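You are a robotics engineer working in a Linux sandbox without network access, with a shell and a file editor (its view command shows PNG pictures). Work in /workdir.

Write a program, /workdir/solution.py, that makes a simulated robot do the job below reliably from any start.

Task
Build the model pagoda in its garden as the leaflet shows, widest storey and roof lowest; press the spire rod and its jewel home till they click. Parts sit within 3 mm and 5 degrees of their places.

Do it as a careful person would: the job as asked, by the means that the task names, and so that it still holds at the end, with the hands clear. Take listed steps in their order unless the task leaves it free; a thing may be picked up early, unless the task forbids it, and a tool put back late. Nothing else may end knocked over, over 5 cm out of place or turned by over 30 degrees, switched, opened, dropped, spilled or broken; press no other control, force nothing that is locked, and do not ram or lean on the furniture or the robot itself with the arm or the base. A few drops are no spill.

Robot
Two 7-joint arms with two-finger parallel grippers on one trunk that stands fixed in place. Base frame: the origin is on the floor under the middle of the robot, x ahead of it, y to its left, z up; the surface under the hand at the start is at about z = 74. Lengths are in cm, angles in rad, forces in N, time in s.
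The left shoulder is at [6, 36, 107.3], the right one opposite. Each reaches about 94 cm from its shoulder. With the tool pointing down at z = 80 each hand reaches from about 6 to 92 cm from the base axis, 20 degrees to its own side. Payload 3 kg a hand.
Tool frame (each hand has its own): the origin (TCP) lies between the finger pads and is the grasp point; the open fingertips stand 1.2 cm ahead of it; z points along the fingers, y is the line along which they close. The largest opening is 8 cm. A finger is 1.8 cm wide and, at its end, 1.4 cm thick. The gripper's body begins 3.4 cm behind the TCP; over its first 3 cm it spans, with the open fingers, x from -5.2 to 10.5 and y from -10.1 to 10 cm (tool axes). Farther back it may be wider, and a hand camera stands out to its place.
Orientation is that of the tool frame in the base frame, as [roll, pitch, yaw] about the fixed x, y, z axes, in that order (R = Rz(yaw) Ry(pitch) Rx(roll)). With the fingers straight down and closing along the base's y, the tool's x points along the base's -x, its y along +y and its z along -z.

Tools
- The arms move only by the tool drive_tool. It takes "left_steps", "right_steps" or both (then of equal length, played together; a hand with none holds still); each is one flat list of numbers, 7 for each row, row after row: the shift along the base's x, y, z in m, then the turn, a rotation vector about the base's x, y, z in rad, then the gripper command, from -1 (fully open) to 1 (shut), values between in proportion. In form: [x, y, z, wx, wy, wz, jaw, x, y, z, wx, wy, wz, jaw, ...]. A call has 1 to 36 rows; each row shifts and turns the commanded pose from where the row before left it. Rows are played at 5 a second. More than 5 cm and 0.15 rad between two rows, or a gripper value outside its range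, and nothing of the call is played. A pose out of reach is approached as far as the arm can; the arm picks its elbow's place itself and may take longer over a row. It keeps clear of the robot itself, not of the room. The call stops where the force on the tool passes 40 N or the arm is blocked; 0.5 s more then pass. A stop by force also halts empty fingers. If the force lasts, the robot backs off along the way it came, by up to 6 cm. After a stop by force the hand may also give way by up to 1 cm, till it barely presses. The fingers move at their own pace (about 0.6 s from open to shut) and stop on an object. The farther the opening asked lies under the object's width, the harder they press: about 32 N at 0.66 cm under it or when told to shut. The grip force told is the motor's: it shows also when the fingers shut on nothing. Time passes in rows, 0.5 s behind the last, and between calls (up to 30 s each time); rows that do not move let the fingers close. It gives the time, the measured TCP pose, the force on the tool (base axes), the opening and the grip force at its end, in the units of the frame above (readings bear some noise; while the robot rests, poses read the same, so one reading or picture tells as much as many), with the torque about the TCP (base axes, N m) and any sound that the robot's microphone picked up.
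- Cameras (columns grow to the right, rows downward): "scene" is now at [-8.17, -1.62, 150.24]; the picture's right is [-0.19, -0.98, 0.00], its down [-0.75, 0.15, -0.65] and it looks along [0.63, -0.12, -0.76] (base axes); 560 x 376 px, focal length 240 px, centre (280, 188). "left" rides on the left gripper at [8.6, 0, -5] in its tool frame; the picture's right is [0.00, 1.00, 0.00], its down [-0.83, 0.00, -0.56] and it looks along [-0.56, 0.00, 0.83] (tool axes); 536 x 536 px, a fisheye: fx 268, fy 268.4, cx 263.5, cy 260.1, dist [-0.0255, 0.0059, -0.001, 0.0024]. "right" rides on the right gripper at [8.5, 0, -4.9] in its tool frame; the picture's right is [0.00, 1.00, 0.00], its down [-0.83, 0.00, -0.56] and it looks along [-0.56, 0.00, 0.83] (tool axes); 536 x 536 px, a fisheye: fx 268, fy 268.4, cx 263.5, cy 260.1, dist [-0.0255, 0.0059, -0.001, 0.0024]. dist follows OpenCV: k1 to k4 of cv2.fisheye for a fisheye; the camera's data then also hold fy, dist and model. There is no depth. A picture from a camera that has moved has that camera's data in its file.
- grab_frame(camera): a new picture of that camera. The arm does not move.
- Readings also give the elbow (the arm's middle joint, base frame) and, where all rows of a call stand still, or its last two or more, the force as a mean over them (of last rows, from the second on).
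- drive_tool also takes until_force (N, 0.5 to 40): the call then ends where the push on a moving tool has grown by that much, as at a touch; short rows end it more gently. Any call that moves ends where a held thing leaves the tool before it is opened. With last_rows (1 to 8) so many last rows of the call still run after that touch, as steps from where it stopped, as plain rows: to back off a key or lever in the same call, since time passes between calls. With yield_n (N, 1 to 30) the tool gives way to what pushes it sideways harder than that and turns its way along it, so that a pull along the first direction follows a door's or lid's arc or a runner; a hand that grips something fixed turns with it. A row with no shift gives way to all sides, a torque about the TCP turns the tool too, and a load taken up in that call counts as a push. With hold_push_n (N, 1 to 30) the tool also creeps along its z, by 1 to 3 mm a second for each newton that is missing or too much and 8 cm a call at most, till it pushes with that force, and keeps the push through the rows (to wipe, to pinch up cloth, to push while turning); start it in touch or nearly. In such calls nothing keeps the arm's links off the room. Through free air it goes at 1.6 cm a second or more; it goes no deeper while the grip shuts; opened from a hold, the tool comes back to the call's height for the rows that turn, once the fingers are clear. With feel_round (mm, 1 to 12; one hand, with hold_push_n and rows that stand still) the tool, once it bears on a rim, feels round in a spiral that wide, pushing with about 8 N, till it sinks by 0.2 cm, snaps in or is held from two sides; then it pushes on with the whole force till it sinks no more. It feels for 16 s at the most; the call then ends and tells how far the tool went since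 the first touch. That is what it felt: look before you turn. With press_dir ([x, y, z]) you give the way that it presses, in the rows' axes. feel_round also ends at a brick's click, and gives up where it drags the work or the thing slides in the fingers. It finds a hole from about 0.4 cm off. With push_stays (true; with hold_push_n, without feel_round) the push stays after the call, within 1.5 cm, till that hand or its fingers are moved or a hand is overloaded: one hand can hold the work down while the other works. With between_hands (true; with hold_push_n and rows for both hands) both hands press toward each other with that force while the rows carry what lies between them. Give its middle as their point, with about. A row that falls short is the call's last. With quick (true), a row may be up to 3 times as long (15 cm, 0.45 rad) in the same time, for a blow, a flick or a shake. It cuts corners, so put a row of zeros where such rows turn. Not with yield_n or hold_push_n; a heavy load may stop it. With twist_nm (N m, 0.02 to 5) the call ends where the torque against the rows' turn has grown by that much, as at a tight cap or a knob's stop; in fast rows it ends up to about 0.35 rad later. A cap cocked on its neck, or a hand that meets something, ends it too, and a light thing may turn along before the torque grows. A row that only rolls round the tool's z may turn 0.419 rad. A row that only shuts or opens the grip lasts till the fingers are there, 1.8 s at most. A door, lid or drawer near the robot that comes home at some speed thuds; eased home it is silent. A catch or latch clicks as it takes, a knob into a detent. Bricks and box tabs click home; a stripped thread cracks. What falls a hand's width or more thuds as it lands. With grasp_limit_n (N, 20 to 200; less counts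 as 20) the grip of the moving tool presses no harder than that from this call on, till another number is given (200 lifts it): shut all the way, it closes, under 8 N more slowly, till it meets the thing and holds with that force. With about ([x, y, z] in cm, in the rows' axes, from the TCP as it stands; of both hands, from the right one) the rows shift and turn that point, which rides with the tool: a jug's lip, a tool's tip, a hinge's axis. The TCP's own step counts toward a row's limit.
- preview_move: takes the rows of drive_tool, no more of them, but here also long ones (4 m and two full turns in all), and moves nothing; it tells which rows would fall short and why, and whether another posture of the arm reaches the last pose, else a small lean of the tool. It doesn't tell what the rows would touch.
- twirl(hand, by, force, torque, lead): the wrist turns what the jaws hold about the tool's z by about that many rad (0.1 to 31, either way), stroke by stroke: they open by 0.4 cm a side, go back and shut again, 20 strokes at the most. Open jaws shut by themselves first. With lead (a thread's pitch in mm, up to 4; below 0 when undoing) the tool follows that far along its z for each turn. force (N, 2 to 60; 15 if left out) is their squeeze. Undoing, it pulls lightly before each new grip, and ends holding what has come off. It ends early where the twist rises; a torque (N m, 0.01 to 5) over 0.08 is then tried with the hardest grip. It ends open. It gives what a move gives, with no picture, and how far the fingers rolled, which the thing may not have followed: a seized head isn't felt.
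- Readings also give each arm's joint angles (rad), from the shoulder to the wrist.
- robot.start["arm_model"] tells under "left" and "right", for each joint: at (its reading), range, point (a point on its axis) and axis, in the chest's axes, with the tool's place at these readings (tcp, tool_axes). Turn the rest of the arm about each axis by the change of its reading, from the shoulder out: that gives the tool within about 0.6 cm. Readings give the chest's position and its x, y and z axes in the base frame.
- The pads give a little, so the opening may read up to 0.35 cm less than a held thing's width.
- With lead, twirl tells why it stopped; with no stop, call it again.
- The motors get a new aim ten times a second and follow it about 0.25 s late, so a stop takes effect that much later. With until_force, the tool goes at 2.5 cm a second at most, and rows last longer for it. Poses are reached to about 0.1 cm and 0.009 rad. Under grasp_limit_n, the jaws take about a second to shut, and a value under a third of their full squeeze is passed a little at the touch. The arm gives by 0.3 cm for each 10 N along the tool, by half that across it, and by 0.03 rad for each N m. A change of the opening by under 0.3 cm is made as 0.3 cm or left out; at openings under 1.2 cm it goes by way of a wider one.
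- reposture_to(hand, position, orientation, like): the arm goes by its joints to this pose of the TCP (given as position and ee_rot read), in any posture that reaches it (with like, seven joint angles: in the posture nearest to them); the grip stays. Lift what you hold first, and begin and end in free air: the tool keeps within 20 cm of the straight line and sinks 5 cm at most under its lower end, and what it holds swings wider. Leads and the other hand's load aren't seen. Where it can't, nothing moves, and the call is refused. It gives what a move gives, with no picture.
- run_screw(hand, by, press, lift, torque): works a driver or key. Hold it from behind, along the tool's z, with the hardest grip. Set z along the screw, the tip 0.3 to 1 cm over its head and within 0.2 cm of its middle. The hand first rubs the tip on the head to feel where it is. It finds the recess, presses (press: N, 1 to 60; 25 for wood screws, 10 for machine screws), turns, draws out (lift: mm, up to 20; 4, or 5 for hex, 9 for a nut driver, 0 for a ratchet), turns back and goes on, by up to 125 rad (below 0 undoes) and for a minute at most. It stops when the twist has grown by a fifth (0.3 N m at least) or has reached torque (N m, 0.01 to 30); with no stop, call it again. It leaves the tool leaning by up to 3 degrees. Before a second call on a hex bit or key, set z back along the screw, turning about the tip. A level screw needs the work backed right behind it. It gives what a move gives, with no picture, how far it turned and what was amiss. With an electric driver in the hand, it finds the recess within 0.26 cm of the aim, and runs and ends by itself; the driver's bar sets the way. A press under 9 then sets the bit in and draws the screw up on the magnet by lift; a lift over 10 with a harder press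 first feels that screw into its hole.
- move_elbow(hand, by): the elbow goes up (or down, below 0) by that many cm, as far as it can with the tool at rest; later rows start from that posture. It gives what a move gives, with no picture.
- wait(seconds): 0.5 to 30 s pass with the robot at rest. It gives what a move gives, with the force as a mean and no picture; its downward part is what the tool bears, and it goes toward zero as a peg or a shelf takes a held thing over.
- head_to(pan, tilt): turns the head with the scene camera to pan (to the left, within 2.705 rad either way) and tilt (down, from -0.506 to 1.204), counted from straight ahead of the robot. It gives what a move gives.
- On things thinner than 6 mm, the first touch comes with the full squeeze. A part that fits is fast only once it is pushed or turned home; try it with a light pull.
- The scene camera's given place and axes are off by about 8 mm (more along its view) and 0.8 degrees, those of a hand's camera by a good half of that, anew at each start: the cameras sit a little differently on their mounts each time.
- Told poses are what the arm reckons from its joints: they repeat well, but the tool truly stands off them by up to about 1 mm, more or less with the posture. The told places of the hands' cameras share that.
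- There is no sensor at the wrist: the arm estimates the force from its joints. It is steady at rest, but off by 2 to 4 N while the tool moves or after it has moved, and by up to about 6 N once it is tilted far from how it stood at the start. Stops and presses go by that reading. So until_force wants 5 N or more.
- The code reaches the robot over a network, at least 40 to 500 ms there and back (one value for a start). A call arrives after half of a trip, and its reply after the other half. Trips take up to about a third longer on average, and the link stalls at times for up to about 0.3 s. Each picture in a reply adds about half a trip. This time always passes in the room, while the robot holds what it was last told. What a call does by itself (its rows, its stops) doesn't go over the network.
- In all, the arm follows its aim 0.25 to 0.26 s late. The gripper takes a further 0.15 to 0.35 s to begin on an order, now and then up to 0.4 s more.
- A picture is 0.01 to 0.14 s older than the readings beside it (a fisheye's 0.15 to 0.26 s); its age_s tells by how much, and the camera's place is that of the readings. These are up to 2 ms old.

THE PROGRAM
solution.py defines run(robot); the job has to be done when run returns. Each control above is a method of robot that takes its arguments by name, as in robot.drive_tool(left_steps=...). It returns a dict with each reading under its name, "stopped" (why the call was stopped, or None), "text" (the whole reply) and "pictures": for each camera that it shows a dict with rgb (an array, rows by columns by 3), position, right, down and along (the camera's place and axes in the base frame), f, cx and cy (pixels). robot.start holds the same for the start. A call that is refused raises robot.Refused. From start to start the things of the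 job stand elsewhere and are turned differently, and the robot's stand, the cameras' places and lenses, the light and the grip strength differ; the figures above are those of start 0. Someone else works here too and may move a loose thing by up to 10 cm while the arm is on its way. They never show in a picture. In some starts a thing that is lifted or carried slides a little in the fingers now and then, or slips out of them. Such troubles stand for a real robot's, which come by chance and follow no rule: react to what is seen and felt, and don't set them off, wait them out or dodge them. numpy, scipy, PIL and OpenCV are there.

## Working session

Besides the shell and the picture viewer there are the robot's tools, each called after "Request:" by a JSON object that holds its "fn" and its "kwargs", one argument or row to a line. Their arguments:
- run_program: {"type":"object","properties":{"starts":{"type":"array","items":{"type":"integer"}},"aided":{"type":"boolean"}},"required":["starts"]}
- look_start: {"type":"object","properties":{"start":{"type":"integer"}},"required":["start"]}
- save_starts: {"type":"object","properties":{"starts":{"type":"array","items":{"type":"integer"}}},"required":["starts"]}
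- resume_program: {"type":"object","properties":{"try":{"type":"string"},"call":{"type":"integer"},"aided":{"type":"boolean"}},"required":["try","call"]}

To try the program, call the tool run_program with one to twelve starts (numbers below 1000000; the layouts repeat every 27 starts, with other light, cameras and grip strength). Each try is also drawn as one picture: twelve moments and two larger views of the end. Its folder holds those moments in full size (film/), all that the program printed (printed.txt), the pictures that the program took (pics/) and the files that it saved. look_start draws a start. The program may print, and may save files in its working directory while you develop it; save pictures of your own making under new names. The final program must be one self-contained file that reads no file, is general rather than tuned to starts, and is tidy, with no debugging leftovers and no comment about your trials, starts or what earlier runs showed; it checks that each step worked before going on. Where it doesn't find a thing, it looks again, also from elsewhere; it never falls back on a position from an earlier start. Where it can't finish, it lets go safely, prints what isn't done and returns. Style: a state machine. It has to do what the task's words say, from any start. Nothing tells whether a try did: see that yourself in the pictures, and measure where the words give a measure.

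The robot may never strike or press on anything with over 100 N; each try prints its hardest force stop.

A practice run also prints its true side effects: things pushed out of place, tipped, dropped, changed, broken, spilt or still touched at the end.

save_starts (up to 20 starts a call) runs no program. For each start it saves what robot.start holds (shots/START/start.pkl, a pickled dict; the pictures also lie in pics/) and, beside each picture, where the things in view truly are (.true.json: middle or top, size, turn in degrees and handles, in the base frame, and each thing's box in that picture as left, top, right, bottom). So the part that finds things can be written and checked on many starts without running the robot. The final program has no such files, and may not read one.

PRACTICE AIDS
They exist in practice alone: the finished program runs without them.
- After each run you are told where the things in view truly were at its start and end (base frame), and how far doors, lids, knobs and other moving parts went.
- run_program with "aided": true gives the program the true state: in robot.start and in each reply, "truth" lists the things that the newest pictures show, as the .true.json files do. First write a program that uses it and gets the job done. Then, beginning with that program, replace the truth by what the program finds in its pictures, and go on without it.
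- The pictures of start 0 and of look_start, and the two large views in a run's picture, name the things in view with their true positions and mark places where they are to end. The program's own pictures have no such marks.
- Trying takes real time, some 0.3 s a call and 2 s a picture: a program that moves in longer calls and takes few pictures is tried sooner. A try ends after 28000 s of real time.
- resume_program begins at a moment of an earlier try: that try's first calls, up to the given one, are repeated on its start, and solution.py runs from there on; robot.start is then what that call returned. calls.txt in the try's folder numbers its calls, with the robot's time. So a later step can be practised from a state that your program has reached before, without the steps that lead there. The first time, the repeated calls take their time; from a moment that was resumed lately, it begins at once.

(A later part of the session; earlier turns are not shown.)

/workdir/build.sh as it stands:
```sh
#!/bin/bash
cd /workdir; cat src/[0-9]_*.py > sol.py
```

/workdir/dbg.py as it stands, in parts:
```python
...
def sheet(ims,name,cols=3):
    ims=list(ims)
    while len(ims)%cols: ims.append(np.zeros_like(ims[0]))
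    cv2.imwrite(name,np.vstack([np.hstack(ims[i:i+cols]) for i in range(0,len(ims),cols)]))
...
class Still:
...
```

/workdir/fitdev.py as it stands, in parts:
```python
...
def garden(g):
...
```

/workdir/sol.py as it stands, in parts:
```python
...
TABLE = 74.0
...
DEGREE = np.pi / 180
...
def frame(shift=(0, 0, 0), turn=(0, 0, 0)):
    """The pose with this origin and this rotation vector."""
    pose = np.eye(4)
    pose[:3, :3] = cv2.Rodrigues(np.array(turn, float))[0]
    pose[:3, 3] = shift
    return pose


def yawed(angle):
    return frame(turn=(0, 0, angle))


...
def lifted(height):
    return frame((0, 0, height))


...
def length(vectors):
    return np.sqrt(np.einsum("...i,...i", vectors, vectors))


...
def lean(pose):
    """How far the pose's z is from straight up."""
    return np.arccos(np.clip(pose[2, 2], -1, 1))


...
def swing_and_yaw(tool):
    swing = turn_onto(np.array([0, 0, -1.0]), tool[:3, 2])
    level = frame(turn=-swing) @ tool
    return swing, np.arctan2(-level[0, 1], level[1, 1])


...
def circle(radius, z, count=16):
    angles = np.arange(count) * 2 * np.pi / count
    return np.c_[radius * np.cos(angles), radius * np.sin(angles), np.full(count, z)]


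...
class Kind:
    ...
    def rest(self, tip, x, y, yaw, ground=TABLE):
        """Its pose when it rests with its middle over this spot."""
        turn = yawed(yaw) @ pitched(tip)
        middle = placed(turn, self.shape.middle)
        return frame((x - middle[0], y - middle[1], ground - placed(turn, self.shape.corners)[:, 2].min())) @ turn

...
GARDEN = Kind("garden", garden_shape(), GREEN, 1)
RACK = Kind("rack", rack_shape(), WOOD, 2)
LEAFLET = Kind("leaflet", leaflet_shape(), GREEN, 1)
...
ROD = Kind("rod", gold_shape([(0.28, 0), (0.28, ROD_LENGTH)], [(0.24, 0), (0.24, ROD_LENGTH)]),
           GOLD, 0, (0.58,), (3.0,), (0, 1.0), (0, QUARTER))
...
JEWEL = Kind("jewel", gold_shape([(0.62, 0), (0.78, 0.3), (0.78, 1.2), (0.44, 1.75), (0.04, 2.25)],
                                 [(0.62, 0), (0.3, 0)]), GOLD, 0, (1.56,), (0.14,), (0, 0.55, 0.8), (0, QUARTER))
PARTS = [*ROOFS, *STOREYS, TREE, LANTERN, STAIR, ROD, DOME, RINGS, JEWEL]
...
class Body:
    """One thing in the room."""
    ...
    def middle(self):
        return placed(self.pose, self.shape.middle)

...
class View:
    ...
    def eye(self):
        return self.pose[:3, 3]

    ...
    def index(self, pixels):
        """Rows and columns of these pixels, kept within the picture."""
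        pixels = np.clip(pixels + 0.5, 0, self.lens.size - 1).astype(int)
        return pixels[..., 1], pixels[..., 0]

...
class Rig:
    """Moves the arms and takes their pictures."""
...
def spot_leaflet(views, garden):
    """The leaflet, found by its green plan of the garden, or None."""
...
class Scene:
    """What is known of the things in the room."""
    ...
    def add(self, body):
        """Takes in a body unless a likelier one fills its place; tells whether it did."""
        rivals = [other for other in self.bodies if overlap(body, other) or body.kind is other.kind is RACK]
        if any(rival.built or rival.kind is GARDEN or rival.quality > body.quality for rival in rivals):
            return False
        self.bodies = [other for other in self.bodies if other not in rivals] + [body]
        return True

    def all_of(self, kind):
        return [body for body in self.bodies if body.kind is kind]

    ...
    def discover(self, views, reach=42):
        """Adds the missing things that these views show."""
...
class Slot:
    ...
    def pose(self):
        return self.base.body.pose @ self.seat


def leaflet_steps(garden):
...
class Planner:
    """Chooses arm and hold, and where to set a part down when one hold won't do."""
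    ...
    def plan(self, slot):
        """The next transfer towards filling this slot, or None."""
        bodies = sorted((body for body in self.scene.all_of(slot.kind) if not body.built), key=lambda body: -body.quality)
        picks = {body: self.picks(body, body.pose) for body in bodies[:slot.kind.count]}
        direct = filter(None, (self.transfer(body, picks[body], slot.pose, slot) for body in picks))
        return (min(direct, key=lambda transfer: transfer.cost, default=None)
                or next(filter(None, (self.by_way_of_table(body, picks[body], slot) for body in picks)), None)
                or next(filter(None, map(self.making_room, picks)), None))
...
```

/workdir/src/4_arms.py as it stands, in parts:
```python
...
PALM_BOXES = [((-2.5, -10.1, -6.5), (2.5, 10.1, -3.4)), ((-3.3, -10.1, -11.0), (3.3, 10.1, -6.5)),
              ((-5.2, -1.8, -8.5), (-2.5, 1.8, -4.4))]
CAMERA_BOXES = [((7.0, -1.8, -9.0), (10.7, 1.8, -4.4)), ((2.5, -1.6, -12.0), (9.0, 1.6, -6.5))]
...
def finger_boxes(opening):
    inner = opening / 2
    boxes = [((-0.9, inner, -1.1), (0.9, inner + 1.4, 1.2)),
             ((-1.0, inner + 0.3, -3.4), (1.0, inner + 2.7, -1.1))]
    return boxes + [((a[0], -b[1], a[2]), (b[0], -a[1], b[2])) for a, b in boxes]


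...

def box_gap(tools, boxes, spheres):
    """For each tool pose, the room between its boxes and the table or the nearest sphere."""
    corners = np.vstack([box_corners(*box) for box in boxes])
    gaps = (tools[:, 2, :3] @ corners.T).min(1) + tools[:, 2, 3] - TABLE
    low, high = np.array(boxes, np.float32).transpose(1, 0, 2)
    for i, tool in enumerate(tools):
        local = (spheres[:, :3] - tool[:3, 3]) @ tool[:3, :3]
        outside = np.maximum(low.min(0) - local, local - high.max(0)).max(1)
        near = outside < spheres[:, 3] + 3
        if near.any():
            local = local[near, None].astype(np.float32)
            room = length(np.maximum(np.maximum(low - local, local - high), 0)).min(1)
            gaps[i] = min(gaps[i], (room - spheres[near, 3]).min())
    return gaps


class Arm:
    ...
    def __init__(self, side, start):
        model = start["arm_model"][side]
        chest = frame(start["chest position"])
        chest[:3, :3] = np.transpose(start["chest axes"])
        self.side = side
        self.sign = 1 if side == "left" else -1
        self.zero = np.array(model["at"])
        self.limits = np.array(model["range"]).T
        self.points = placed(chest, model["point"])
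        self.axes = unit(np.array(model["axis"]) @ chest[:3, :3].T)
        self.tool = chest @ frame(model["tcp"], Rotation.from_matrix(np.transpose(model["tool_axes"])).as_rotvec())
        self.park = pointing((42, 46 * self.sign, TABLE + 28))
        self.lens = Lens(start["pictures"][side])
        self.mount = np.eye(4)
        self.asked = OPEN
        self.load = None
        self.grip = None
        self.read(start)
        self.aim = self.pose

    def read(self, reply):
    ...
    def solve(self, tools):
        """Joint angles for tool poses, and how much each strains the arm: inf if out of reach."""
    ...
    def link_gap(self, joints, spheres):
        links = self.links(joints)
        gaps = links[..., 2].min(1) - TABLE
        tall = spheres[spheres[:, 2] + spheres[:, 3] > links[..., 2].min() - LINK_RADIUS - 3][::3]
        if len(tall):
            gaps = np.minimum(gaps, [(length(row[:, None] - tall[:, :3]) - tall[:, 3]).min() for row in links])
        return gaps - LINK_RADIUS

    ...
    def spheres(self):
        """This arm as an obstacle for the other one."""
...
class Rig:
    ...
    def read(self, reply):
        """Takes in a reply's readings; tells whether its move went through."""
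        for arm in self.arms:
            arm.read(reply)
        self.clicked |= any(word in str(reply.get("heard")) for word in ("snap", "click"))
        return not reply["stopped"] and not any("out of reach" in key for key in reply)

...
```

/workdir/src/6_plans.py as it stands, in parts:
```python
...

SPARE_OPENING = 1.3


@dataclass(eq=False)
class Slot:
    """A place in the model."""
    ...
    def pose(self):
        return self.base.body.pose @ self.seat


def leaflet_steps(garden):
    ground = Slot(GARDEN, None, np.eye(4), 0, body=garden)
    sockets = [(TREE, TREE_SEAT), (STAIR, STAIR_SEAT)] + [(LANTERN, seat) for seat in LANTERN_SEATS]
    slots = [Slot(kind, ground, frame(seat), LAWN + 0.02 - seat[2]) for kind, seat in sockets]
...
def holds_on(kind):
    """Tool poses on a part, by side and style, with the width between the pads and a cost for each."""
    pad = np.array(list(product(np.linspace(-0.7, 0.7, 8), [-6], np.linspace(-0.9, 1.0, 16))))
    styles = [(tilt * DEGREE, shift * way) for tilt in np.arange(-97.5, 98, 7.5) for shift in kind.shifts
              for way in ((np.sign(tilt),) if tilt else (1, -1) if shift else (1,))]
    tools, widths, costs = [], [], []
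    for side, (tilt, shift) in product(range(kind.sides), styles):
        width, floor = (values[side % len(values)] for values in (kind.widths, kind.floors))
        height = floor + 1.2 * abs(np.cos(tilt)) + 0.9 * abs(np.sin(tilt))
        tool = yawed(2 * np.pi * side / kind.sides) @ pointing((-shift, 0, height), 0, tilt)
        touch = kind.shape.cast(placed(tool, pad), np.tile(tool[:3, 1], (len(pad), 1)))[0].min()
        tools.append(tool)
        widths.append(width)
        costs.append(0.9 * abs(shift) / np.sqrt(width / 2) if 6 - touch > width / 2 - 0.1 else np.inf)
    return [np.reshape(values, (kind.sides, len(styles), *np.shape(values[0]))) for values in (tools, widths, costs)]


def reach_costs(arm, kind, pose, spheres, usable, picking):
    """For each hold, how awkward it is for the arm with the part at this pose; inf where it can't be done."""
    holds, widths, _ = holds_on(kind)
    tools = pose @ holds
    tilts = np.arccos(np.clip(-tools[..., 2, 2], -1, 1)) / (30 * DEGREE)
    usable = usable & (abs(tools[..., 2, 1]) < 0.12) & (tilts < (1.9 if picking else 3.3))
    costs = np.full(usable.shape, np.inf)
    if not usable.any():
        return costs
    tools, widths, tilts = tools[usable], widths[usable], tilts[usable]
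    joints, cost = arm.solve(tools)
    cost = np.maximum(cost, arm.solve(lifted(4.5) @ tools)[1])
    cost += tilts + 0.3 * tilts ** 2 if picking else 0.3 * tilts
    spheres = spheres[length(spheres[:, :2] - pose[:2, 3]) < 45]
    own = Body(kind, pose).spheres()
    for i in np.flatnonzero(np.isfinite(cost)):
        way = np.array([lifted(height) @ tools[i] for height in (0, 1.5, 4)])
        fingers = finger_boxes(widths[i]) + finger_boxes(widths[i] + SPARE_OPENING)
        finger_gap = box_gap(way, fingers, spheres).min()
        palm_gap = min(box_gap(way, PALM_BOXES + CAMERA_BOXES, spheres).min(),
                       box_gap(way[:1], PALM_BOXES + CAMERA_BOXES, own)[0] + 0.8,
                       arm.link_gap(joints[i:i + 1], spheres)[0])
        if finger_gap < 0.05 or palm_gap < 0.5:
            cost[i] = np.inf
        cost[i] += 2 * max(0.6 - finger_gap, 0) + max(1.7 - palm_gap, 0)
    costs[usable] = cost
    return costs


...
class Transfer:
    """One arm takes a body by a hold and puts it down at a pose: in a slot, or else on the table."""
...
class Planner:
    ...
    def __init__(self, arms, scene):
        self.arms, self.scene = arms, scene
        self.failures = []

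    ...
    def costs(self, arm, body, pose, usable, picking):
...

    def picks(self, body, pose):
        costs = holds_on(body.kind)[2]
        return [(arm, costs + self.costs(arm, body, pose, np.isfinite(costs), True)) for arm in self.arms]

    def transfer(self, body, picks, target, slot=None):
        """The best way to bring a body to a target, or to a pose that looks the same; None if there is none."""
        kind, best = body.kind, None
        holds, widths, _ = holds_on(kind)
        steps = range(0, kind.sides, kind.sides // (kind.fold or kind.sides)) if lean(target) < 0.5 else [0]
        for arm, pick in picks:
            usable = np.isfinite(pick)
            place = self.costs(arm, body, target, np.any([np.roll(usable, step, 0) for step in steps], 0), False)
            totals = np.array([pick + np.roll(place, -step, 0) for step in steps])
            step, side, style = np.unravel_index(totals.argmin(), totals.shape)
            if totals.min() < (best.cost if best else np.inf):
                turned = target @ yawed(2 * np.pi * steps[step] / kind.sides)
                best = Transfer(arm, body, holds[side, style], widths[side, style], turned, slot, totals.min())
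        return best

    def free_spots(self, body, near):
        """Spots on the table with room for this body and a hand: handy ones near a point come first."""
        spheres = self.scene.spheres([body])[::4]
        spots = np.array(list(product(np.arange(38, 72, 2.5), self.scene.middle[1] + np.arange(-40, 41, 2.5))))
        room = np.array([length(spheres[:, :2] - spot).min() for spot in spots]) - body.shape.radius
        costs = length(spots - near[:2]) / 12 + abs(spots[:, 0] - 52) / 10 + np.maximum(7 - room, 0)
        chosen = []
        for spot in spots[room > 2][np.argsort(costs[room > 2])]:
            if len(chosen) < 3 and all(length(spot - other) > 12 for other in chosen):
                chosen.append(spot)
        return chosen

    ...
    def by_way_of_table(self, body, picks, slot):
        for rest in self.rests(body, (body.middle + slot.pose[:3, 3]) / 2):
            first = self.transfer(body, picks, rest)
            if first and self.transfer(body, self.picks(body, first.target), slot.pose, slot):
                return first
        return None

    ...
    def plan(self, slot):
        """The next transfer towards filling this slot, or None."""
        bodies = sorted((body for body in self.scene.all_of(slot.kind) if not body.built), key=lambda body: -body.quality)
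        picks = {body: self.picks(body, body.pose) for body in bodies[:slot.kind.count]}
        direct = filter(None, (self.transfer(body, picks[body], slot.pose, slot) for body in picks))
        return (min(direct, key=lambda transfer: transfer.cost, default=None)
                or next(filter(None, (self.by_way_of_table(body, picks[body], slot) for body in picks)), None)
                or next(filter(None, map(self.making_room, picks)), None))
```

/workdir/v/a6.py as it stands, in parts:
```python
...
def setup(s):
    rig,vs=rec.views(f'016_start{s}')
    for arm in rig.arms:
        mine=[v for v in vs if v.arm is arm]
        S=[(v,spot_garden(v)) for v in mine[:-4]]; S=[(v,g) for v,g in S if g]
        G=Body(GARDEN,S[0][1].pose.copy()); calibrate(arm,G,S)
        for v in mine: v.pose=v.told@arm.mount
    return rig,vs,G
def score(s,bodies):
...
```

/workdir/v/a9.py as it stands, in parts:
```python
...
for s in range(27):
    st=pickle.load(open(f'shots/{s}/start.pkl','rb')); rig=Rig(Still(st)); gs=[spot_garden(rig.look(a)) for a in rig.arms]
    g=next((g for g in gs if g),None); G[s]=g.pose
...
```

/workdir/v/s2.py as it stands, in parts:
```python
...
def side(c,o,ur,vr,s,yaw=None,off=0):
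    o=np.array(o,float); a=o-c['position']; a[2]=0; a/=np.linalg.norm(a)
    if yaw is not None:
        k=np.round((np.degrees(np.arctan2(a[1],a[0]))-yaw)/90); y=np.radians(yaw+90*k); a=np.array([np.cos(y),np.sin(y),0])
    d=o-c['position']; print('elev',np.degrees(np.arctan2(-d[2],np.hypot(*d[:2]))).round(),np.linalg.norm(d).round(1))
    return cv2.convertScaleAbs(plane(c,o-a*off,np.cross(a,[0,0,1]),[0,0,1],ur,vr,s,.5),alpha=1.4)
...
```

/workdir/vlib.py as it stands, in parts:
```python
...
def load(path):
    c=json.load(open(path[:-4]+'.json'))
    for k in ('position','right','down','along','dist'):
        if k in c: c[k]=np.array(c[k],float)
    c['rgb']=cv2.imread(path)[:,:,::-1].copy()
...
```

```bash
cd /workdir && cat v/a6.py; ls v | tr '\n' ' '; python3 -c "
import pickle
t=pickle.load(open('truth27.pkl','rb')); print(type(t)); print(t[0] if not isinstance(t[0],dict) else list(t[0].items()))
g=pickle.load(open('garden27.pkl','rb')); print(g[0])
"; ls runs/018_start0 runs | tr '\n' ' '
```

```text
from dbg import *
import rec,sys,pickle
T=pickle.load(open('truth27.pkl','rb'))
def setup(s):
    rig,vs=rec.views(f'016_start{s}')
    for arm in rig.arms:
        mine=[v for v in vs if v.arm is arm]
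        S=[(v,spot_garden(v)) for v in mine[:-4]]; S=[(v,g) for v,g in S if g]
        G=Body(GARDEN,S[0][1].pose.copy()); calibrate(arm,G,S)
        for v in mine: v.pose=v.told@arm.mount
    return rig,vs,G
def score(s,bodies):
    left=list(bodies)
    for t in T[s]:
        nm=t['name'].replace('pagoda ','').replace('model ','').replace('spire ','')
        c=[b for b in left if b.kind.name==nm]
        if not c: print('MISSING',nm,t['centre']); continue
        b=min(c,key=lambda b:length(b.middle-t['centre'])); e=b.middle-t['centre']; left.remove(b)
        ye=wrapped(np.arctan2(b.pose[1,0],b.pose[0,0])-(t['yaw']+90*(nm=='stair'))*DEGREE,2*np.pi/(b.kind.fold or 1))/DEGREE*(b.kind.fold>0)
        if length(e)>0.35 or abs(ye)>3: print('OFF',nm,e,round(ye,1),round(b.quality,2),t['tilt'])
    print('rest',[(b.kind.name,b.middle.round(1).tolist(),round(float(b.quality),2)) for b in left])
if __name__=='__main__':
  for s in map(int,sys.argv[1:]):
    rig,vs,G=setup(s); sc=Scene(G); t=time.time(); L=spot_leaflet(vs,G); print('leaflet',L.pose[:3,3]-G.pose[:3,3],turn_between(np.eye(4),L.pose)/DEGREE,L.quality,time.time()-t); sc.bodies.append(L); sc.discover(vs); print(s,'time',time.time()-t); score(s,sc.bodies)
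    sheet([draw(v,sc.bodies) for v in vs[6:10]+vs[-4:]],f'v/a6_{s}.png',3)
a.png a1.png a1.py a2.png a2.py a3.py a4.py a5.py a6.py a6.txt a6_11.png a6_12.png a6_13.png a6_14.png a6_21.png a6_8.png a6b.txt a7.py a8.py a9.py b.png lefts0.png lefts1.png lefts2.png r0.png rights0.png rights1.png rights2.png s1.py s2.py s3.py s4.py s5.py s6.py scenes0.png scenes1.png scenes2.png <class 'dict'>
[{'name': 'widest pagoda storey', 'centre': [38.0, -6.1, 75.1], 'size': [5.8, 5.8, 2.2], 'yaw': -60.0, 'tilt': 0, 'foot_top_z': [74.0, 76.2], 'box': [31, 87, 104, 171]}, {'name': 'widest pagoda roof', 'centre': [54.4, -52.7, 75.4], 'size': [11.4, 11.4, 2.9], 'yaw': 132.0, 'tilt': 0, 'foot_top_z': [74.0, 76.9], 'box': [-35, 231, -20, 276]}, {'name': 'wide pagoda storey', 'centre': [53.2, 12.2, 75.1], 'size': [5.3, 5.3, 2.2], 'yaw': 80.0, 'tilt': 0, 'foot_top_z': [74.0, 76.2], 'box': [184, 200, 230, 252]}, {'name': 'wide pagoda roof', 'centre': [72.1, -36.2, 75.4], 'size': [10.9, 10.9, 2.9], 'yaw': -94.0, 'tilt': 0, 'foot_top_z': [74.0, 76.9], 'box': [5, 289, 51, 331]}, {'name': 'middling pagoda storey', 'centre': [82.5, -1.4, 75.1], 'size': [4.8, 4.8, 2.2], 'yaw': -162.0, 'tilt': 0, 'foot_top_z': [74.0, 76.2]}, {'name': 'middling pagoda roof', 'centre': [39.4, -27.3, 75.4], 'size': [10.4, 10.4, 2.9], 'yaw': 137.0, 'tilt': 0, 'foot_top_z': [74.0, 76.9], 'box': [-33, 111, 24, 217]}, {'name': 'narrow pagoda storey', 'centre': [43.1, 22.6, 75.1], 'size': [4.3, 4.3, 2.2], 'yaw': 98.0, 'tilt': 0, 'foot_top_z': [74.0, 76.2], 'box': [271, 122, 316, 168]}, {'name': 'narrow pagoda roof', 'centre': [73.4, -50.4, 75.4], 'size': [9.9, 9.9, 2.9], 'yaw': -96.0, 'tilt': 0, 'foot_top_z': [74.0, 76.9], 'box': [-15, 292, 20, 326]}, {'name': 'narrowest pagoda storey', 'centre': [66.8, 17.1, 75.1], 'size': [3.8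, 3.8, 2.2], 'yaw': -120.0, 'tilt': 0, 'foot_top_z': [74.0, 76.2], 'box': [232, 289, 266, 323]}, {'name': 'narrowest pagoda roof', 'centre': [79.7, -13.4, 76.0], 'size': [9.4, 9.4, 4.1], 'yaw': -82.0, 'tilt': 0, 'foot_top_z': [74.0, 78.1], 'box': [83, 325, 137, 365]}, {'name': 'model lantern', 'centre': [38.1, 14.2, 76.3], 'size': [2.3, 2.3, 4.7], 'yaw': 138.0, 'tilt': 0, 'foot_top_z': [74.0, 78.7], 'box': [192, 85, 229, 119]}, {'name': 'model lantern', 'centre': [46.8, 13.4, 76.3], 'size': [2.3, 2.3, 4.7], 'yaw': 79.0, 'tilt': 0, 'foot_top_z': [74.0, 78.7], 'box': [195, 167, 222, 198]}, {'name': 'model tree', 'centre': [88.1, 20.0, 78.1], 'size': [3.4, 3.4, 8.3], 'yaw': 175.0, 'tilt': 0, 'foot_top_z': [74.0, 82.3], 'box': [260, 372, 276, 408]}, {'name': 'model stair', 'centre': [67.6, 31.2, 75.0], 'size': [3.0, 2.2, 2.0], 'yaw': 125.0, 'tilt': 0, 'foot_top_z': [74.0, 76.0], 'box': [326, 296, 350, 317]}, {'name': 'spire dome', 'centre': [79.3, 19.4, 74.6], 'size': [2.1, 2.1, 1.2], 'yaw': 86.0, 'tilt': 0, 'foot_top_z': [74.0, 75.2], 'box': [258, 347, 270, 357]}, {'name': 'ring stack', 'centre': [68.3, 8.8, 75.7], 'size': [1.7, 1.7, 3.4], 'yaw': 55.0, 'tilt': 0, 'foot_top_z': [74.0, 77.4], 'box': [189, 304, 205, 328]}]
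[[ 9.99956769e-01 -8.64863991e-03  3.41491767e-03  6.04774732e+01]
 [ 8.62609259e-03  9.99941257e-01  6.56302546e-03 -1.55404084e+01]
 [-3.47147831e-03 -6.53328434e-03  9.99972632e-01  7.28688264e+01]
 [ 0.00000000e+00  0.00000000e+00  0.00000000e+00  1.00000000e+00]]
runs: 003_start4 004_start0 005_start0 006_start0 007_start0 008_start0 009_start0 010_start0 011_start0 012_start10 012_start3 012_start4 013_start4 014_start0 015_start0 016_start11 016_start12 016_start13 016_start14 016_start21 016_start8 017_start0 018_start0 018_start1 018_start2 018_start3 018_start4 018_start5 018_start6 018_start7 018_start9  runs/018_start0: calls.txt film film.png log.pkl pics printed.txt scene.pkl solution.py 
```

View /workdir/start0/pics/000_scene.png

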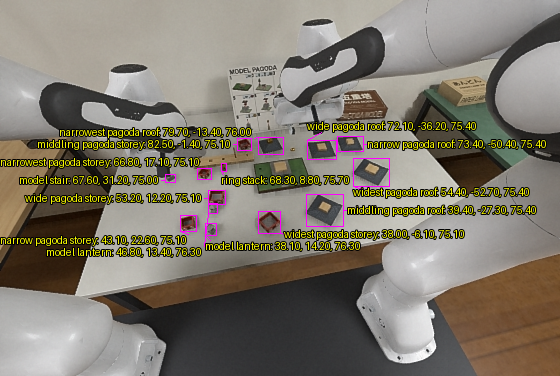

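```bash
cd /workdir && ./build.sh && cat > v/b1.py <<'EOF'
from dbg import *
import sys; sys.path.insert(0,'v')
from a6 import score,T
KINDS={k.name:k for k in PARTS+[GARDEN,RACK,LEAFLET]}
def load(run):
    d=pickle.load(open(f'runs/{run}/scene.pkl','rb'))
    return [Body(KINDS[n],p,q) for n,p,q in d['bodies']],d['mounts']
if __name__=='__main__':
  for s in (0,1,2,3,4,5,6,7,9):
    print('---',s); score(s,load(f'018_start{s}')[0])
EOF
PYTHONPATH=$PYTHONPATH:. python3 v/b1.py
```

```text
--- 0
MISSING widest storey [38.0, -6.1, 75.1]
MISSING middling storey [82.5, -1.4, 75.1]
OFF tree [0.   0.07 0.05] 3.6 0.84 0
rest [('garden', [59.8, -15.1, 76.0], 0.83), ('leaflet', [98.6, -19.9, 87.2], 0.67), ('rack', [73.7, 8.5, 74.7], 0.85), ('wide storey', [38.3, -6.1, 75.1], 0.73), ('narrowest storey', [82.1, -1.9, 75.1], 0.75), ('jewel', [74.6, -23.0, 74.8], 0.88), ('rod', [73.7, 3.3, 77.8], 0.86)]
--- 1
OFF tree [ 0.13 -0.08  0.08] 3.1 0.7 0
rest [('garden', [60.0, -15.0, 76.1], 0.81), ('leaflet', [99.0, -20.0, 87.0], 0.6), ('rack', [73.8, 8.6, 74.8], 0.75), ('jewel', [76.1, -30.7, 74.8], 0.83), ('rod', [73.6, 3.9, 77.8], 0.82)]
--- 2
rest [('garden', [59.8, -20.0, 76.0], 0.8), ('leaflet', [98.0, -15.8, 87.0], 0.6), ('rack', [73.0, 2.4, 74.7], 0.8), ('jewel', [72.2, -19.9, 74.8], 0.68), ('rod', [72.9, -2.3, 77.8], 0.82)]
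--- 3
OFF tree [ 0.05 -0.07  0.05] 3.8 0.79 0
rest [('garden', [59.8, -24.9, 76.0], 0.85), ('leaflet', [98.5, -32.5, 86.9], 0.66), ('rack', [74.0, 0.0, 74.7], 0.79), ('jewel', [73.1, -18.4, 74.8], 0.8), ('rod', [73.9, -5.9, 77.8], 0.82)]
--- 4
OFF tree [-0.17  0.01  0.06] 5.4 0.82 0
MISSING ring stack [83.0, -22.0, 75.7]
rest [('garden', [60.0, -14.9, 75.9], 0.73), ('leaflet', [97.2, -10.4, 87.1], 0.47), ('rack', [73.8, 9.2, 74.7], 0.8), ('jewel', [71.0, -28.0, 74.8], 0.73), ('jewel', [82.8, -22.1, 75.1], 0.65), ('rod', [73.9, 4.0, 77.8], 0.85)]
--- 5
OFF tree [ 0.01 -0.1   0.04] 3.2 0.81 0
rest [('garden', [60.0, -15.0, 75.9], 0.8), ('leaflet', [96.8, -27.4, 87.0], 0.52), ('rack', [74.8, 8.3, 74.7], 0.71), ('rod', [74.9, 3.6, 77.8], 0.87), ('jewel', [84.4, -18.5, 74.8], 0.83)]
--- 6
rest [('garden', [60.0, -24.9, 75.9], 0.79), ('leaflet', [97.9, -29.9, 87.2], 0.64), ('rack', [73.1, -13.8, 74.8], 0.71), ('rod', [73.0, -14.5, 77.8], 0.79), ('jewel', [84.1, -22.3, 74.8], 0.86)]
--- 7
OFF tree [-0.06 -0.03  0.05] -4.5 0.79 0
rest [('garden', [60.0, -15.0, 76.0], 0.8), ('leaflet', [97.3, -13.8, 87.0], 0.56), ('rack', [78.5, 5.3, 74.8], 0.77), ('rod', [78.3, 0.6, 77.8], 0.87), ('jewel', [84.6, 6.9, 74.8], 0.81)]
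--- 9
OFF tree [-0.   -0.05  0.08] 4.7 0.81 0
rest [('garden', [59.8, -24.9, 76.0], 0.79), ('leaflet', [98.6, -20.3, 87.1], 0.66), ('rack', [73.9, 0.2, 74.7], 0.74), ('rod', [73.8, -5.9, 77.8], 0.88), ('jewel', [85.4, -7.4, 74.8], 0.76)]
```

```bash
cd /workdir && cat > v/b2.py <<'EOF'
from dbg import *
import sys,os,rec; sys.path.insert(0,'v')
from b1 import load,KINDS,T
G27=pickle.load(open('garden27.pkl','rb'))
def truth_body(t):
    nm=t['name'].replace('pagoda ','').replace('model ','').replace('spire ','')
    k=KINDS[nm]; yaw=(t['yaw']+90*(nm=='stair'))*DEGREE
    tip=k.tips[-1] if t['tilt']>45 else 0
    return Body(k,k.rest(tip,t['centre'][0],t['centre'][1],yaw,t['foot_top_z'][0] if t['foot_top_z'][0]>74.5 else 74),0.8)
def scene_for(s):
    if os.path.exists(f'v/scene_{s}.pkl'): B=[Body(KINDS[n],p,q) for n,p,q in pickle.load(open(f'v/scene_{s}.pkl','rb'))]
    elif os.path.exists(f'runs/018_start{s}') and s not in (0,4): B=load(f'018_start{s}')[0]
    else:
        g=G27[s]; G=Body(GARDEN,frame((60,round(g[1,3]/5)*5,74)))
        B=[G,Body(LEAFLET,frame((89.5,G.pose[1,3]-3.6,74)))]+[truth_body(t) for t in T[s]]
        if s in (0,4): B+=[b for b in load(f'018_start{s}')[0] if b.kind in (RACK,ROD) or b.kind is JEWEL and b.quality>.7]
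    sc=Scene(B[0]); sc.bodies=B; return sc
def tilt(t): return np.arccos(-t[2,2])/DEGREE
def simulate(s,verbose=False):
    start=pickle.load(open(f'shots/{s}/start.pkl','rb')); rig=Rig(Still(start)); sc=scene_for(s); pl=Planner(rig.arms,sc); t0=time.time(); out=[]
    for slot in leaflet_steps(sc.garden):
        if not [b for b in sc.all_of(slot.kind) if not b.built]:
            slot.body=Body(slot.kind,slot.pose,built=True); sc.bodies.append(slot.body); continue
        for n in range(4):
            t=time.time(); tr=pl.plan(slot)
            if tr is None:
                b=[b for b in sc.all_of(slot.kind) if not b.built][0]
                out.append(f'FAIL {slot.kind.name} {b.middle.round(0)} lean {lean(b.pose):.1f} {time.time()-t:.0f}s'); b.pose=slot.pose; b.built=True; slot.body=b; break
            pick,place=tr.body.pose@tr.hold,tr.target@tr.hold
            if verbose or tr.cost>4 or not tr.slot: out.append(f'{slot.kind.name}:{"" if tr.slot else "VIA "+tr.body.kind.name} {tr.arm.side[0]} c{tr.cost:.1f} t{tilt(pick):.0f}/{tilt(place):.0f} y{swing_and_yaw(pick)[1]/DEGREE:.0f}/{swing_and_yaw(place)[1]/DEGREE:.0f} {tr.body.middle[:2].round(0)} {time.time()-t:.1f}s')
            tr.body.pose=tr.target
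            if tr.slot: tr.body.built=True; slot.body=tr.body; break
    print(s,f'{time.time()-t0:.0f}s',('\n  ' if verbose else ' | ').join(out),flush=True)
if __name__=='__main__':
    for s in sys.argv[1:]: simulate(int(s),len(sys.argv)<3)
EOF
export PYTHONPATH=$PYTHONPATH:.; python3 v/b2.py 1
```

```text
1 90s tree: r c1.4 t0/0 y58/0 [67.  3.] 11.5s
  stair: r c1.3 t7/8 y-128/-180 [50. 29.] 1.7s
  lantern: l c0.0 t0/0 y1/0 [81. 14.] 3.3s
  lantern: l c0.0 t0/0 y-85/-180 [59. 26.] 2.0s
  widest storey: l c2.9 t15/15 y-59/0 [83. -2.] 0.4s
  widest roof: r c0.0 t0/0 y5/90 [ 49. -61.] 0.6s
  wide storey: r c0.5 t0/0 y175/-180 [43.  2.] 1.9s
  wide roof: r c0.0 t0/0 y12/90 [ 80. -41.] 0.6s
  middling storey: l c0.5 t0/0 y-64/0 [84. 26.] 0.7s
  middling roof: r c0.0 t0/0 y41/90 [ 57. -40.] 0.7s
  narrow storey: r c0.5 t0/0 y119/-180 [43. 22.] 1.9s
  narrow roof: r c0.0 t0/0 y67/90 [ 76. -61.] 0.5s
  narrowest storey: r c0.5 t0/0 y3/90 [56. 12.] 2.2s
  narrowest roof: r c0.0 t0/0 y55/90 [ 81. -17.] 0.5s
  rod: l c0.2 t0/0 y60/150 [74.  4.] 11.2s
  FAIL dome [56.  2. 75.] lean 0.0 31s
  ring stack: l c0.4 t0/0 y180/-90 [63. 19.] 17.2s
  jewel: r c2.9 t0/90 y-81/90 [ 76. -31.] 1.8s
```

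```bash
cd /workdir && python3 - <<'EOF'
import re
s=open('src/6_plans.py').read()
a=s.index('def reach_costs'); b=s.index('@dataclass\nclass Transfer')
s=s[:a]+'''def crowding(arm, tool, joints, width, spheres):
    """A cost for how little room the hand has on its way down to a pose; inf if it has none."""
    way = np.array([lifted(height) @ tool for height in (0, 1.5, 4)])
    finger_gap = box_gap(way, finger_boxes(width) + finger_boxes(width + SPARE_OPENING), spheres).min()
    palm_gap = min(box_gap(way, PALM_BOXES + CAMERA_BOXES, spheres).min(), arm.link_gap(joints[None], spheres)[0])
    if finger_gap < 0.05 or palm_gap < 0.3:
        return np.inf
    return 2 * max(0.6 - finger_gap, 0) + max(1.7 - palm_gap, 0)


class Reach:
    """For each hold, how awkward it is for an arm with the part at a pose; inf where it can't be done."""

    def __init__(self, arm, kind, pose, spheres, usable, picking):
        holds, self.widths, hold_costs = holds_on(kind)
        self.arm, self.tools = arm, pose @ holds
        self.spheres = spheres[length(spheres[:, :2] - pose[:2, 3]) < 45]
        tilts = np.arccos(np.clip(-self.tools[..., 2, 2], -1, 1)) / (30 * DEGREE)
        usable = usable & np.isfinite(hold_costs) & (abs(self.tools[..., 2, 1]) < 0.15) & (tilts < (1.9 if picking else 3.3))
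        self.costs = np.where(usable, hold_costs + tilts + 0.3 * tilts ** 2 if picking else 0.3 * tilts, np.inf)
        self.joints, self.checked = np.zeros((*usable.shape, 7)), ~usable
        if usable.any():
            self.joints[usable], strain = arm.solve(self.tools[usable])
            self.costs[usable] += np.maximum(strain, arm.solve(lifted(HOVER) @ self.tools[usable])[1])
        for tool in arm.shunned:
            near = length(self.tools[..., :3, 3] - tool[:3, 3]) < 2.5
            self.costs += 3 * near * np.exp(-((self.tools[..., :3, :3] - tool[:3, :3]) ** 2).sum((2, 3)) / 0.3)

    def check(self, *hold):
        """Adds the crowding to a hold's cost, once; tells whether that was still to do."""
        if self.checked[hold]:
            return False
        self.costs[hold] += crowding(self.arm, self.tools[hold], self.joints[hold], self.widths[hold], self.spheres)
        self.checked[hold] = True
        return True


'''+s[b:]
a=s.index('        self.failures = []'); b=s.index('    def free_spots')
s=s[:a]+'''
    def picks(self, body, pose):
        return [Reach(arm, body.kind, pose, self.scene.spheres([body]), True, True) for arm in self.arms]

    def transfer(self, body, picks, target, slot=None):
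        """The best way to bring a body to a target, or to a pose that looks the same; None if there is none."""
        kind, best = body.kind, None
        holds, widths, _ = holds_on(kind)
        steps = range(0, kind.sides, kind.sides // (kind.fold or kind.sides)) if lean(target) < 0.5 else [0]
        turned_sides = np.add.outer(steps, range(kind.sides)) % kind.sides
        for pick in picks:
            usable = np.any([np.roll(np.isfinite(pick.costs), step, 0) for step in steps], 0)
            place = Reach(pick.arm, kind, target, self.scene.spheres([body]), usable, False)
            while (totals := pick.costs + place.costs[turned_sides]).min() < (best.cost if best else np.inf):
                step, side, style = np.unravel_index(totals.argmin(), totals.shape)
                if not pick.check(side, style) and not place.check(turned_sides[step, side], style):
                    turned = target @ yawed(2 * np.pi * steps[step] / kind.sides)
                    best = Transfer(pick.arm, body, holds[side, style], widths[side, style], turned, slot, totals.min())
        return best

'''+s[b:]
s=s.replace("SPARE_OPENING = 1.3\n","SPARE_OPENING = 1.3\nHOVER = 4.5\n")
s=s.replace('''        return self.base.body.pose @ self.seat
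''','''        return self.base.body.pose @ self.seat

    @property
    def target(self):
        return self.pose @ lifted(self.drop)
''')
s=s.replace("self.picks(body, first.target), slot.pose, slot","self.picks(body, first.target), slot.target, slot").replace("picks[body], slot.pose, slot","picks[body], slot.target, slot")
s=s.replace('''        tools.append(tool)
        widths.append(width)
        costs.append(0.9 * abs(shift) / np.sqrt(width / 2) if 6 - touch > width / 2 - 0.1 else np.inf)
''','''        fits = 6 - touch > width / 2 - 0.1 and box_gap(tool[None], PALM_BOXES + CAMERA_BOXES, own, -99)[0] > 0.1
        tools.append(tool)
        widths.append(width)
        costs.append(0.9 * abs(shift) / np.sqrt(width / 2) if fits else np.inf)
''').replace("    tools, widths, costs = [], [], []\n","    own = Body(kind, np.eye(4)).spheres()\n    tools, widths, costs = [], [], []\n")
open('src/6_plans.py','w').write(s)
s=open('src/4_arms.py').read()
s=s.replace("def box_gap(tools, boxes, spheres):","def box_gap(tools, boxes, spheres, ground=TABLE):").replace("tools[:, 2, 3] - TABLE\n    low","tools[:, 2, 3] - ground\n    low")
s=s.replace("        self.grip = None\n","        self.grip = None\n        self.shunned = []\n")
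open('src/4_arms.py','w').write(s)
EOF
./build.sh; export PYTHONPATH=$PYTHONPATH:.; sed -i 's/tr.body.pose=tr.target$/tr.body.pose=tr.target@lifted(-slot.drop*bool(tr.slot))/' v/b2.py; python3 v/b2.py 1
cat > v/b3.py <<'EOF'
from dbg import *
import sys; sys.path.insert(0,'v')
from a6 import setup
for s in (8,11,12,13,14,21):
    rig,vs,G=setup(s); sc=Scene(G); sc.bodies.append(spot_leaflet(vs,G)); sc.discover(vs)
    pickle.dump([(b.kind.name,b.pose,b.quality) for b in sc.bodies],open(f'v/scene_{s}.pkl','wb'))
EOF
timeout 500 python3 v/b3.py
```

```text
1 15s tree: r c0.0 t0/0 y58/0 [67.  3.] 1.1s
  stair: r c1.3 t7/8 y-128/-180 [50. 29.] 0.9s
  lantern: l c0.0 t0/0 y1/0 [81. 14.] 0.5s
  lantern: l c0.0 t0/0 y-85/-180 [59. 26.] 0.2s
  widest storey: l c2.9 t15/15 y-59/0 [83. -2.] 0.4s
  widest roof: r c0.0 t0/0 y5/90 [ 49. -61.] 0.2s
  wide storey: r c0.5 t0/0 y175/-180 [43.  2.] 0.4s
  wide roof: r c0.0 t0/0 y12/90 [ 80. -41.] 0.2s
  middling storey: l c0.5 t0/0 y-64/0 [84. 26.] 0.3s
  middling roof: r c0.0 t0/0 y41/90 [ 57. -40.] 0.2s
  narrow storey: r c0.5 t0/0 y119/-180 [43. 22.] 0.4s
  narrow roof: r c0.0 t0/0 y67/90 [ 76. -61.] 0.1s
  narrowest storey: r c0.5 t0/0 y3/90 [56. 12.] 0.4s
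  narrowest roof: r c0.0 t0/0 y55/90 [ 81. -17.] 0.1s
  rod: l c0.0 t0/0 y60/150 [74.  4.] 0.8s
  dome: l c2.2 t0/0 y-105/-15 [56.  2.] 5.3s
  ring stack: l c0.4 t0/0 y180/-90 [63. 19.] 2.4s
  jewel: r c2.9 t0/90 y-81/90 [ 76. -31.] 1.5s
```

```bash
cd /workdir && export PYTHONPATH=$PYTHONPATH:. OMP_NUM_THREADS=1 OPENBLAS_NUM_THREADS=1; (timeout 560 python3 v/b2.py 0 2 3 4 5 6 7 8 9 10 11 12 13 > v/b2a.txt 2>&1 &) ; timeout 560 python3 v/b2.py 14 15 16 17 18 19 20 21 22 23 24 25 26 > v/b2b.txt 2>&1; sleep 15; cat v/b2a.txt v/b2b.txt
```

```text
0 12s 
2 19s stair:VIA dome r c1.9 t0/0 y-15/15 [59. -5.] 4.9s | stair:VIA narrowest storey r c0.3 t0/0 y119/90 [57.  1.] 2.0s | FAIL stair [65. -5. 75.] lean 0.0 2s | FAIL jewel [ 72. -20.  75.] lean 1.6 1s
3 10s FAIL jewel [ 73. -18.  75.] lean 1.6 1s
4 9s 
5 12s FAIL jewel [ 84. -18.  75.] lean 1.6 1s
6 10s FAIL jewel [ 84. -22.  75.] lean 1.6 1s
7 12s FAIL jewel [85.  7. 75.] lean 1.6 0s
8 9s jewel: l c4.3 t8/82 y-67/-90 [66. 10.] 1.3s
9 9s stair:VIA stair l c1.1 t22/22 y-175/-0 [87. 13.] 0.9s | FAIL jewel [85. -7. 75.] lean 1.6 0s
10 12s 
11 11s lantern:VIA lantern l c3.8 t27/60 y-76/-90 [66.  4.] 0.8s
12 9s FAIL dome [ 83. -12.  75.] lean 0.0 1s
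13 13s FAIL jewel [82. -7. 75.] lean 1.6 1s
14 16s stair:VIA stair l c4.0 t37/38 y-167/90 [88. 28.] 1.2s
15 11s 
16 10s 
17 10s 
18 9s 
19 8s 
20 17s 
21 12s FAIL jewel [ 85. -32.  75.] lean 1.6 1s
22 19s FAIL ring stack [ 72. -15.  76.] lean 0.0 12s
23 7s FAIL dome [ 81. -16.  75.] lean 0.0 2s
24 10s stair:VIA stair r c2.6 t23/22 y-156/90 [85. -6.] 1.1s
25 7s 
26 12s stair:VIA stair l c2.6 t15/15 y159/-90 [86. 12.] 1.2s
```

```bash
cd /workdir && export PYTHONPATH=$PYTHONPATH:. OMP_NUM_THREADS=1 OPENBLAS_NUM_THREADS=1; cat > v/b4.py <<'EOF'
from dbg import *
import sys; sys.path.insert(0,'v')
from b2 import *
ims=[]
for s,nm in [(2,'stair'),(2,'jewel'),(3,'jewel'),(5,'jewel'),(6,'jewel'),(7,'jewel'),(9,'jewel'),(12,'dome'),(13,'jewel'),(21,'jewel'),(22,'ring stack'),(23,'dome')]:
    sc=scene_for(s); b=sc.all_of(KINDS[nm])[0]
    im=np.full((330,330,3),255,np.uint8)
    for o in sc.bodies:
        P=o.spheres(); P=P[np.argsort(P[:,2])]
        for p in P:
            u=(165-(p[1]-b.middle[1])*9,165-(p[0]-b.middle[0])*9)
            cv2.circle(im,(int(u[0]),int(u[1])),1,(0,0,255) if o is b else (int(min(255,(p[2]-74)*25)),120,0),-1)
    cv2.putText(im,f'{s} {nm} z{b.pose[2,3]:.2f} ax{np.arctan2(b.pose[1,2],b.pose[0,2])/DEGREE:.0f} g{sc.garden.pose[1,3]:.0f}',(3,12),0,.45,(0,0,0)); ims.append(im)
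    L=sc.all_of(LEAFLET)[0]; print(s,nm,b.middle,'leaflet',L.pose[:3,3],round(np.arctan2(L.pose[1,0],L.pose[0,0])/DEGREE))
sheet(ims,'v/a.png',4)
EOF
python3 v/b4.py
```

```text
2 stair [65.16 -4.52 74.96] leaflet [ 89.64 -14.84  73.72] -6
2 jewel [ 72.21 -19.95  74.8 ] leaflet [ 89.64 -14.84  73.72] -6
3 jewel [ 73.12 -18.41  74.81] leaflet [ 89.72 -33.26  73.81] 6
5 jewel [ 84.43 -18.49  74.78] leaflet [ 88.08 -27.49  73.86] 0
6 jewel [ 84.11 -22.27  74.8 ] leaflet [ 89.29 -28.68  74.04] -7
7 jewel [84.58  6.93 74.78] leaflet [ 88.72 -13.88  73.84] 0
9 jewel [85.43 -7.35 74.79] leaflet [ 90.33 -20.11  73.7 ] -1
12 dome [ 83.41 -12.14  74.64] leaflet [ 88.71 -11.4   73.85] -2
13 jewel [82.05 -6.98 74.82] leaflet [ 87.4  -19.44  73.99] -7
21 jewel [ 84.56 -31.66  74.78] leaflet [ 89.83 -18.35  73.78] -1
22 ring stack [ 72.3 -15.1  75.7] leaflet [ 89.5 -23.6  74. ] 0
23 dome [ 80.6  -15.5   74.61] leaflet [ 89.5 -23.6  74. ] 0
```

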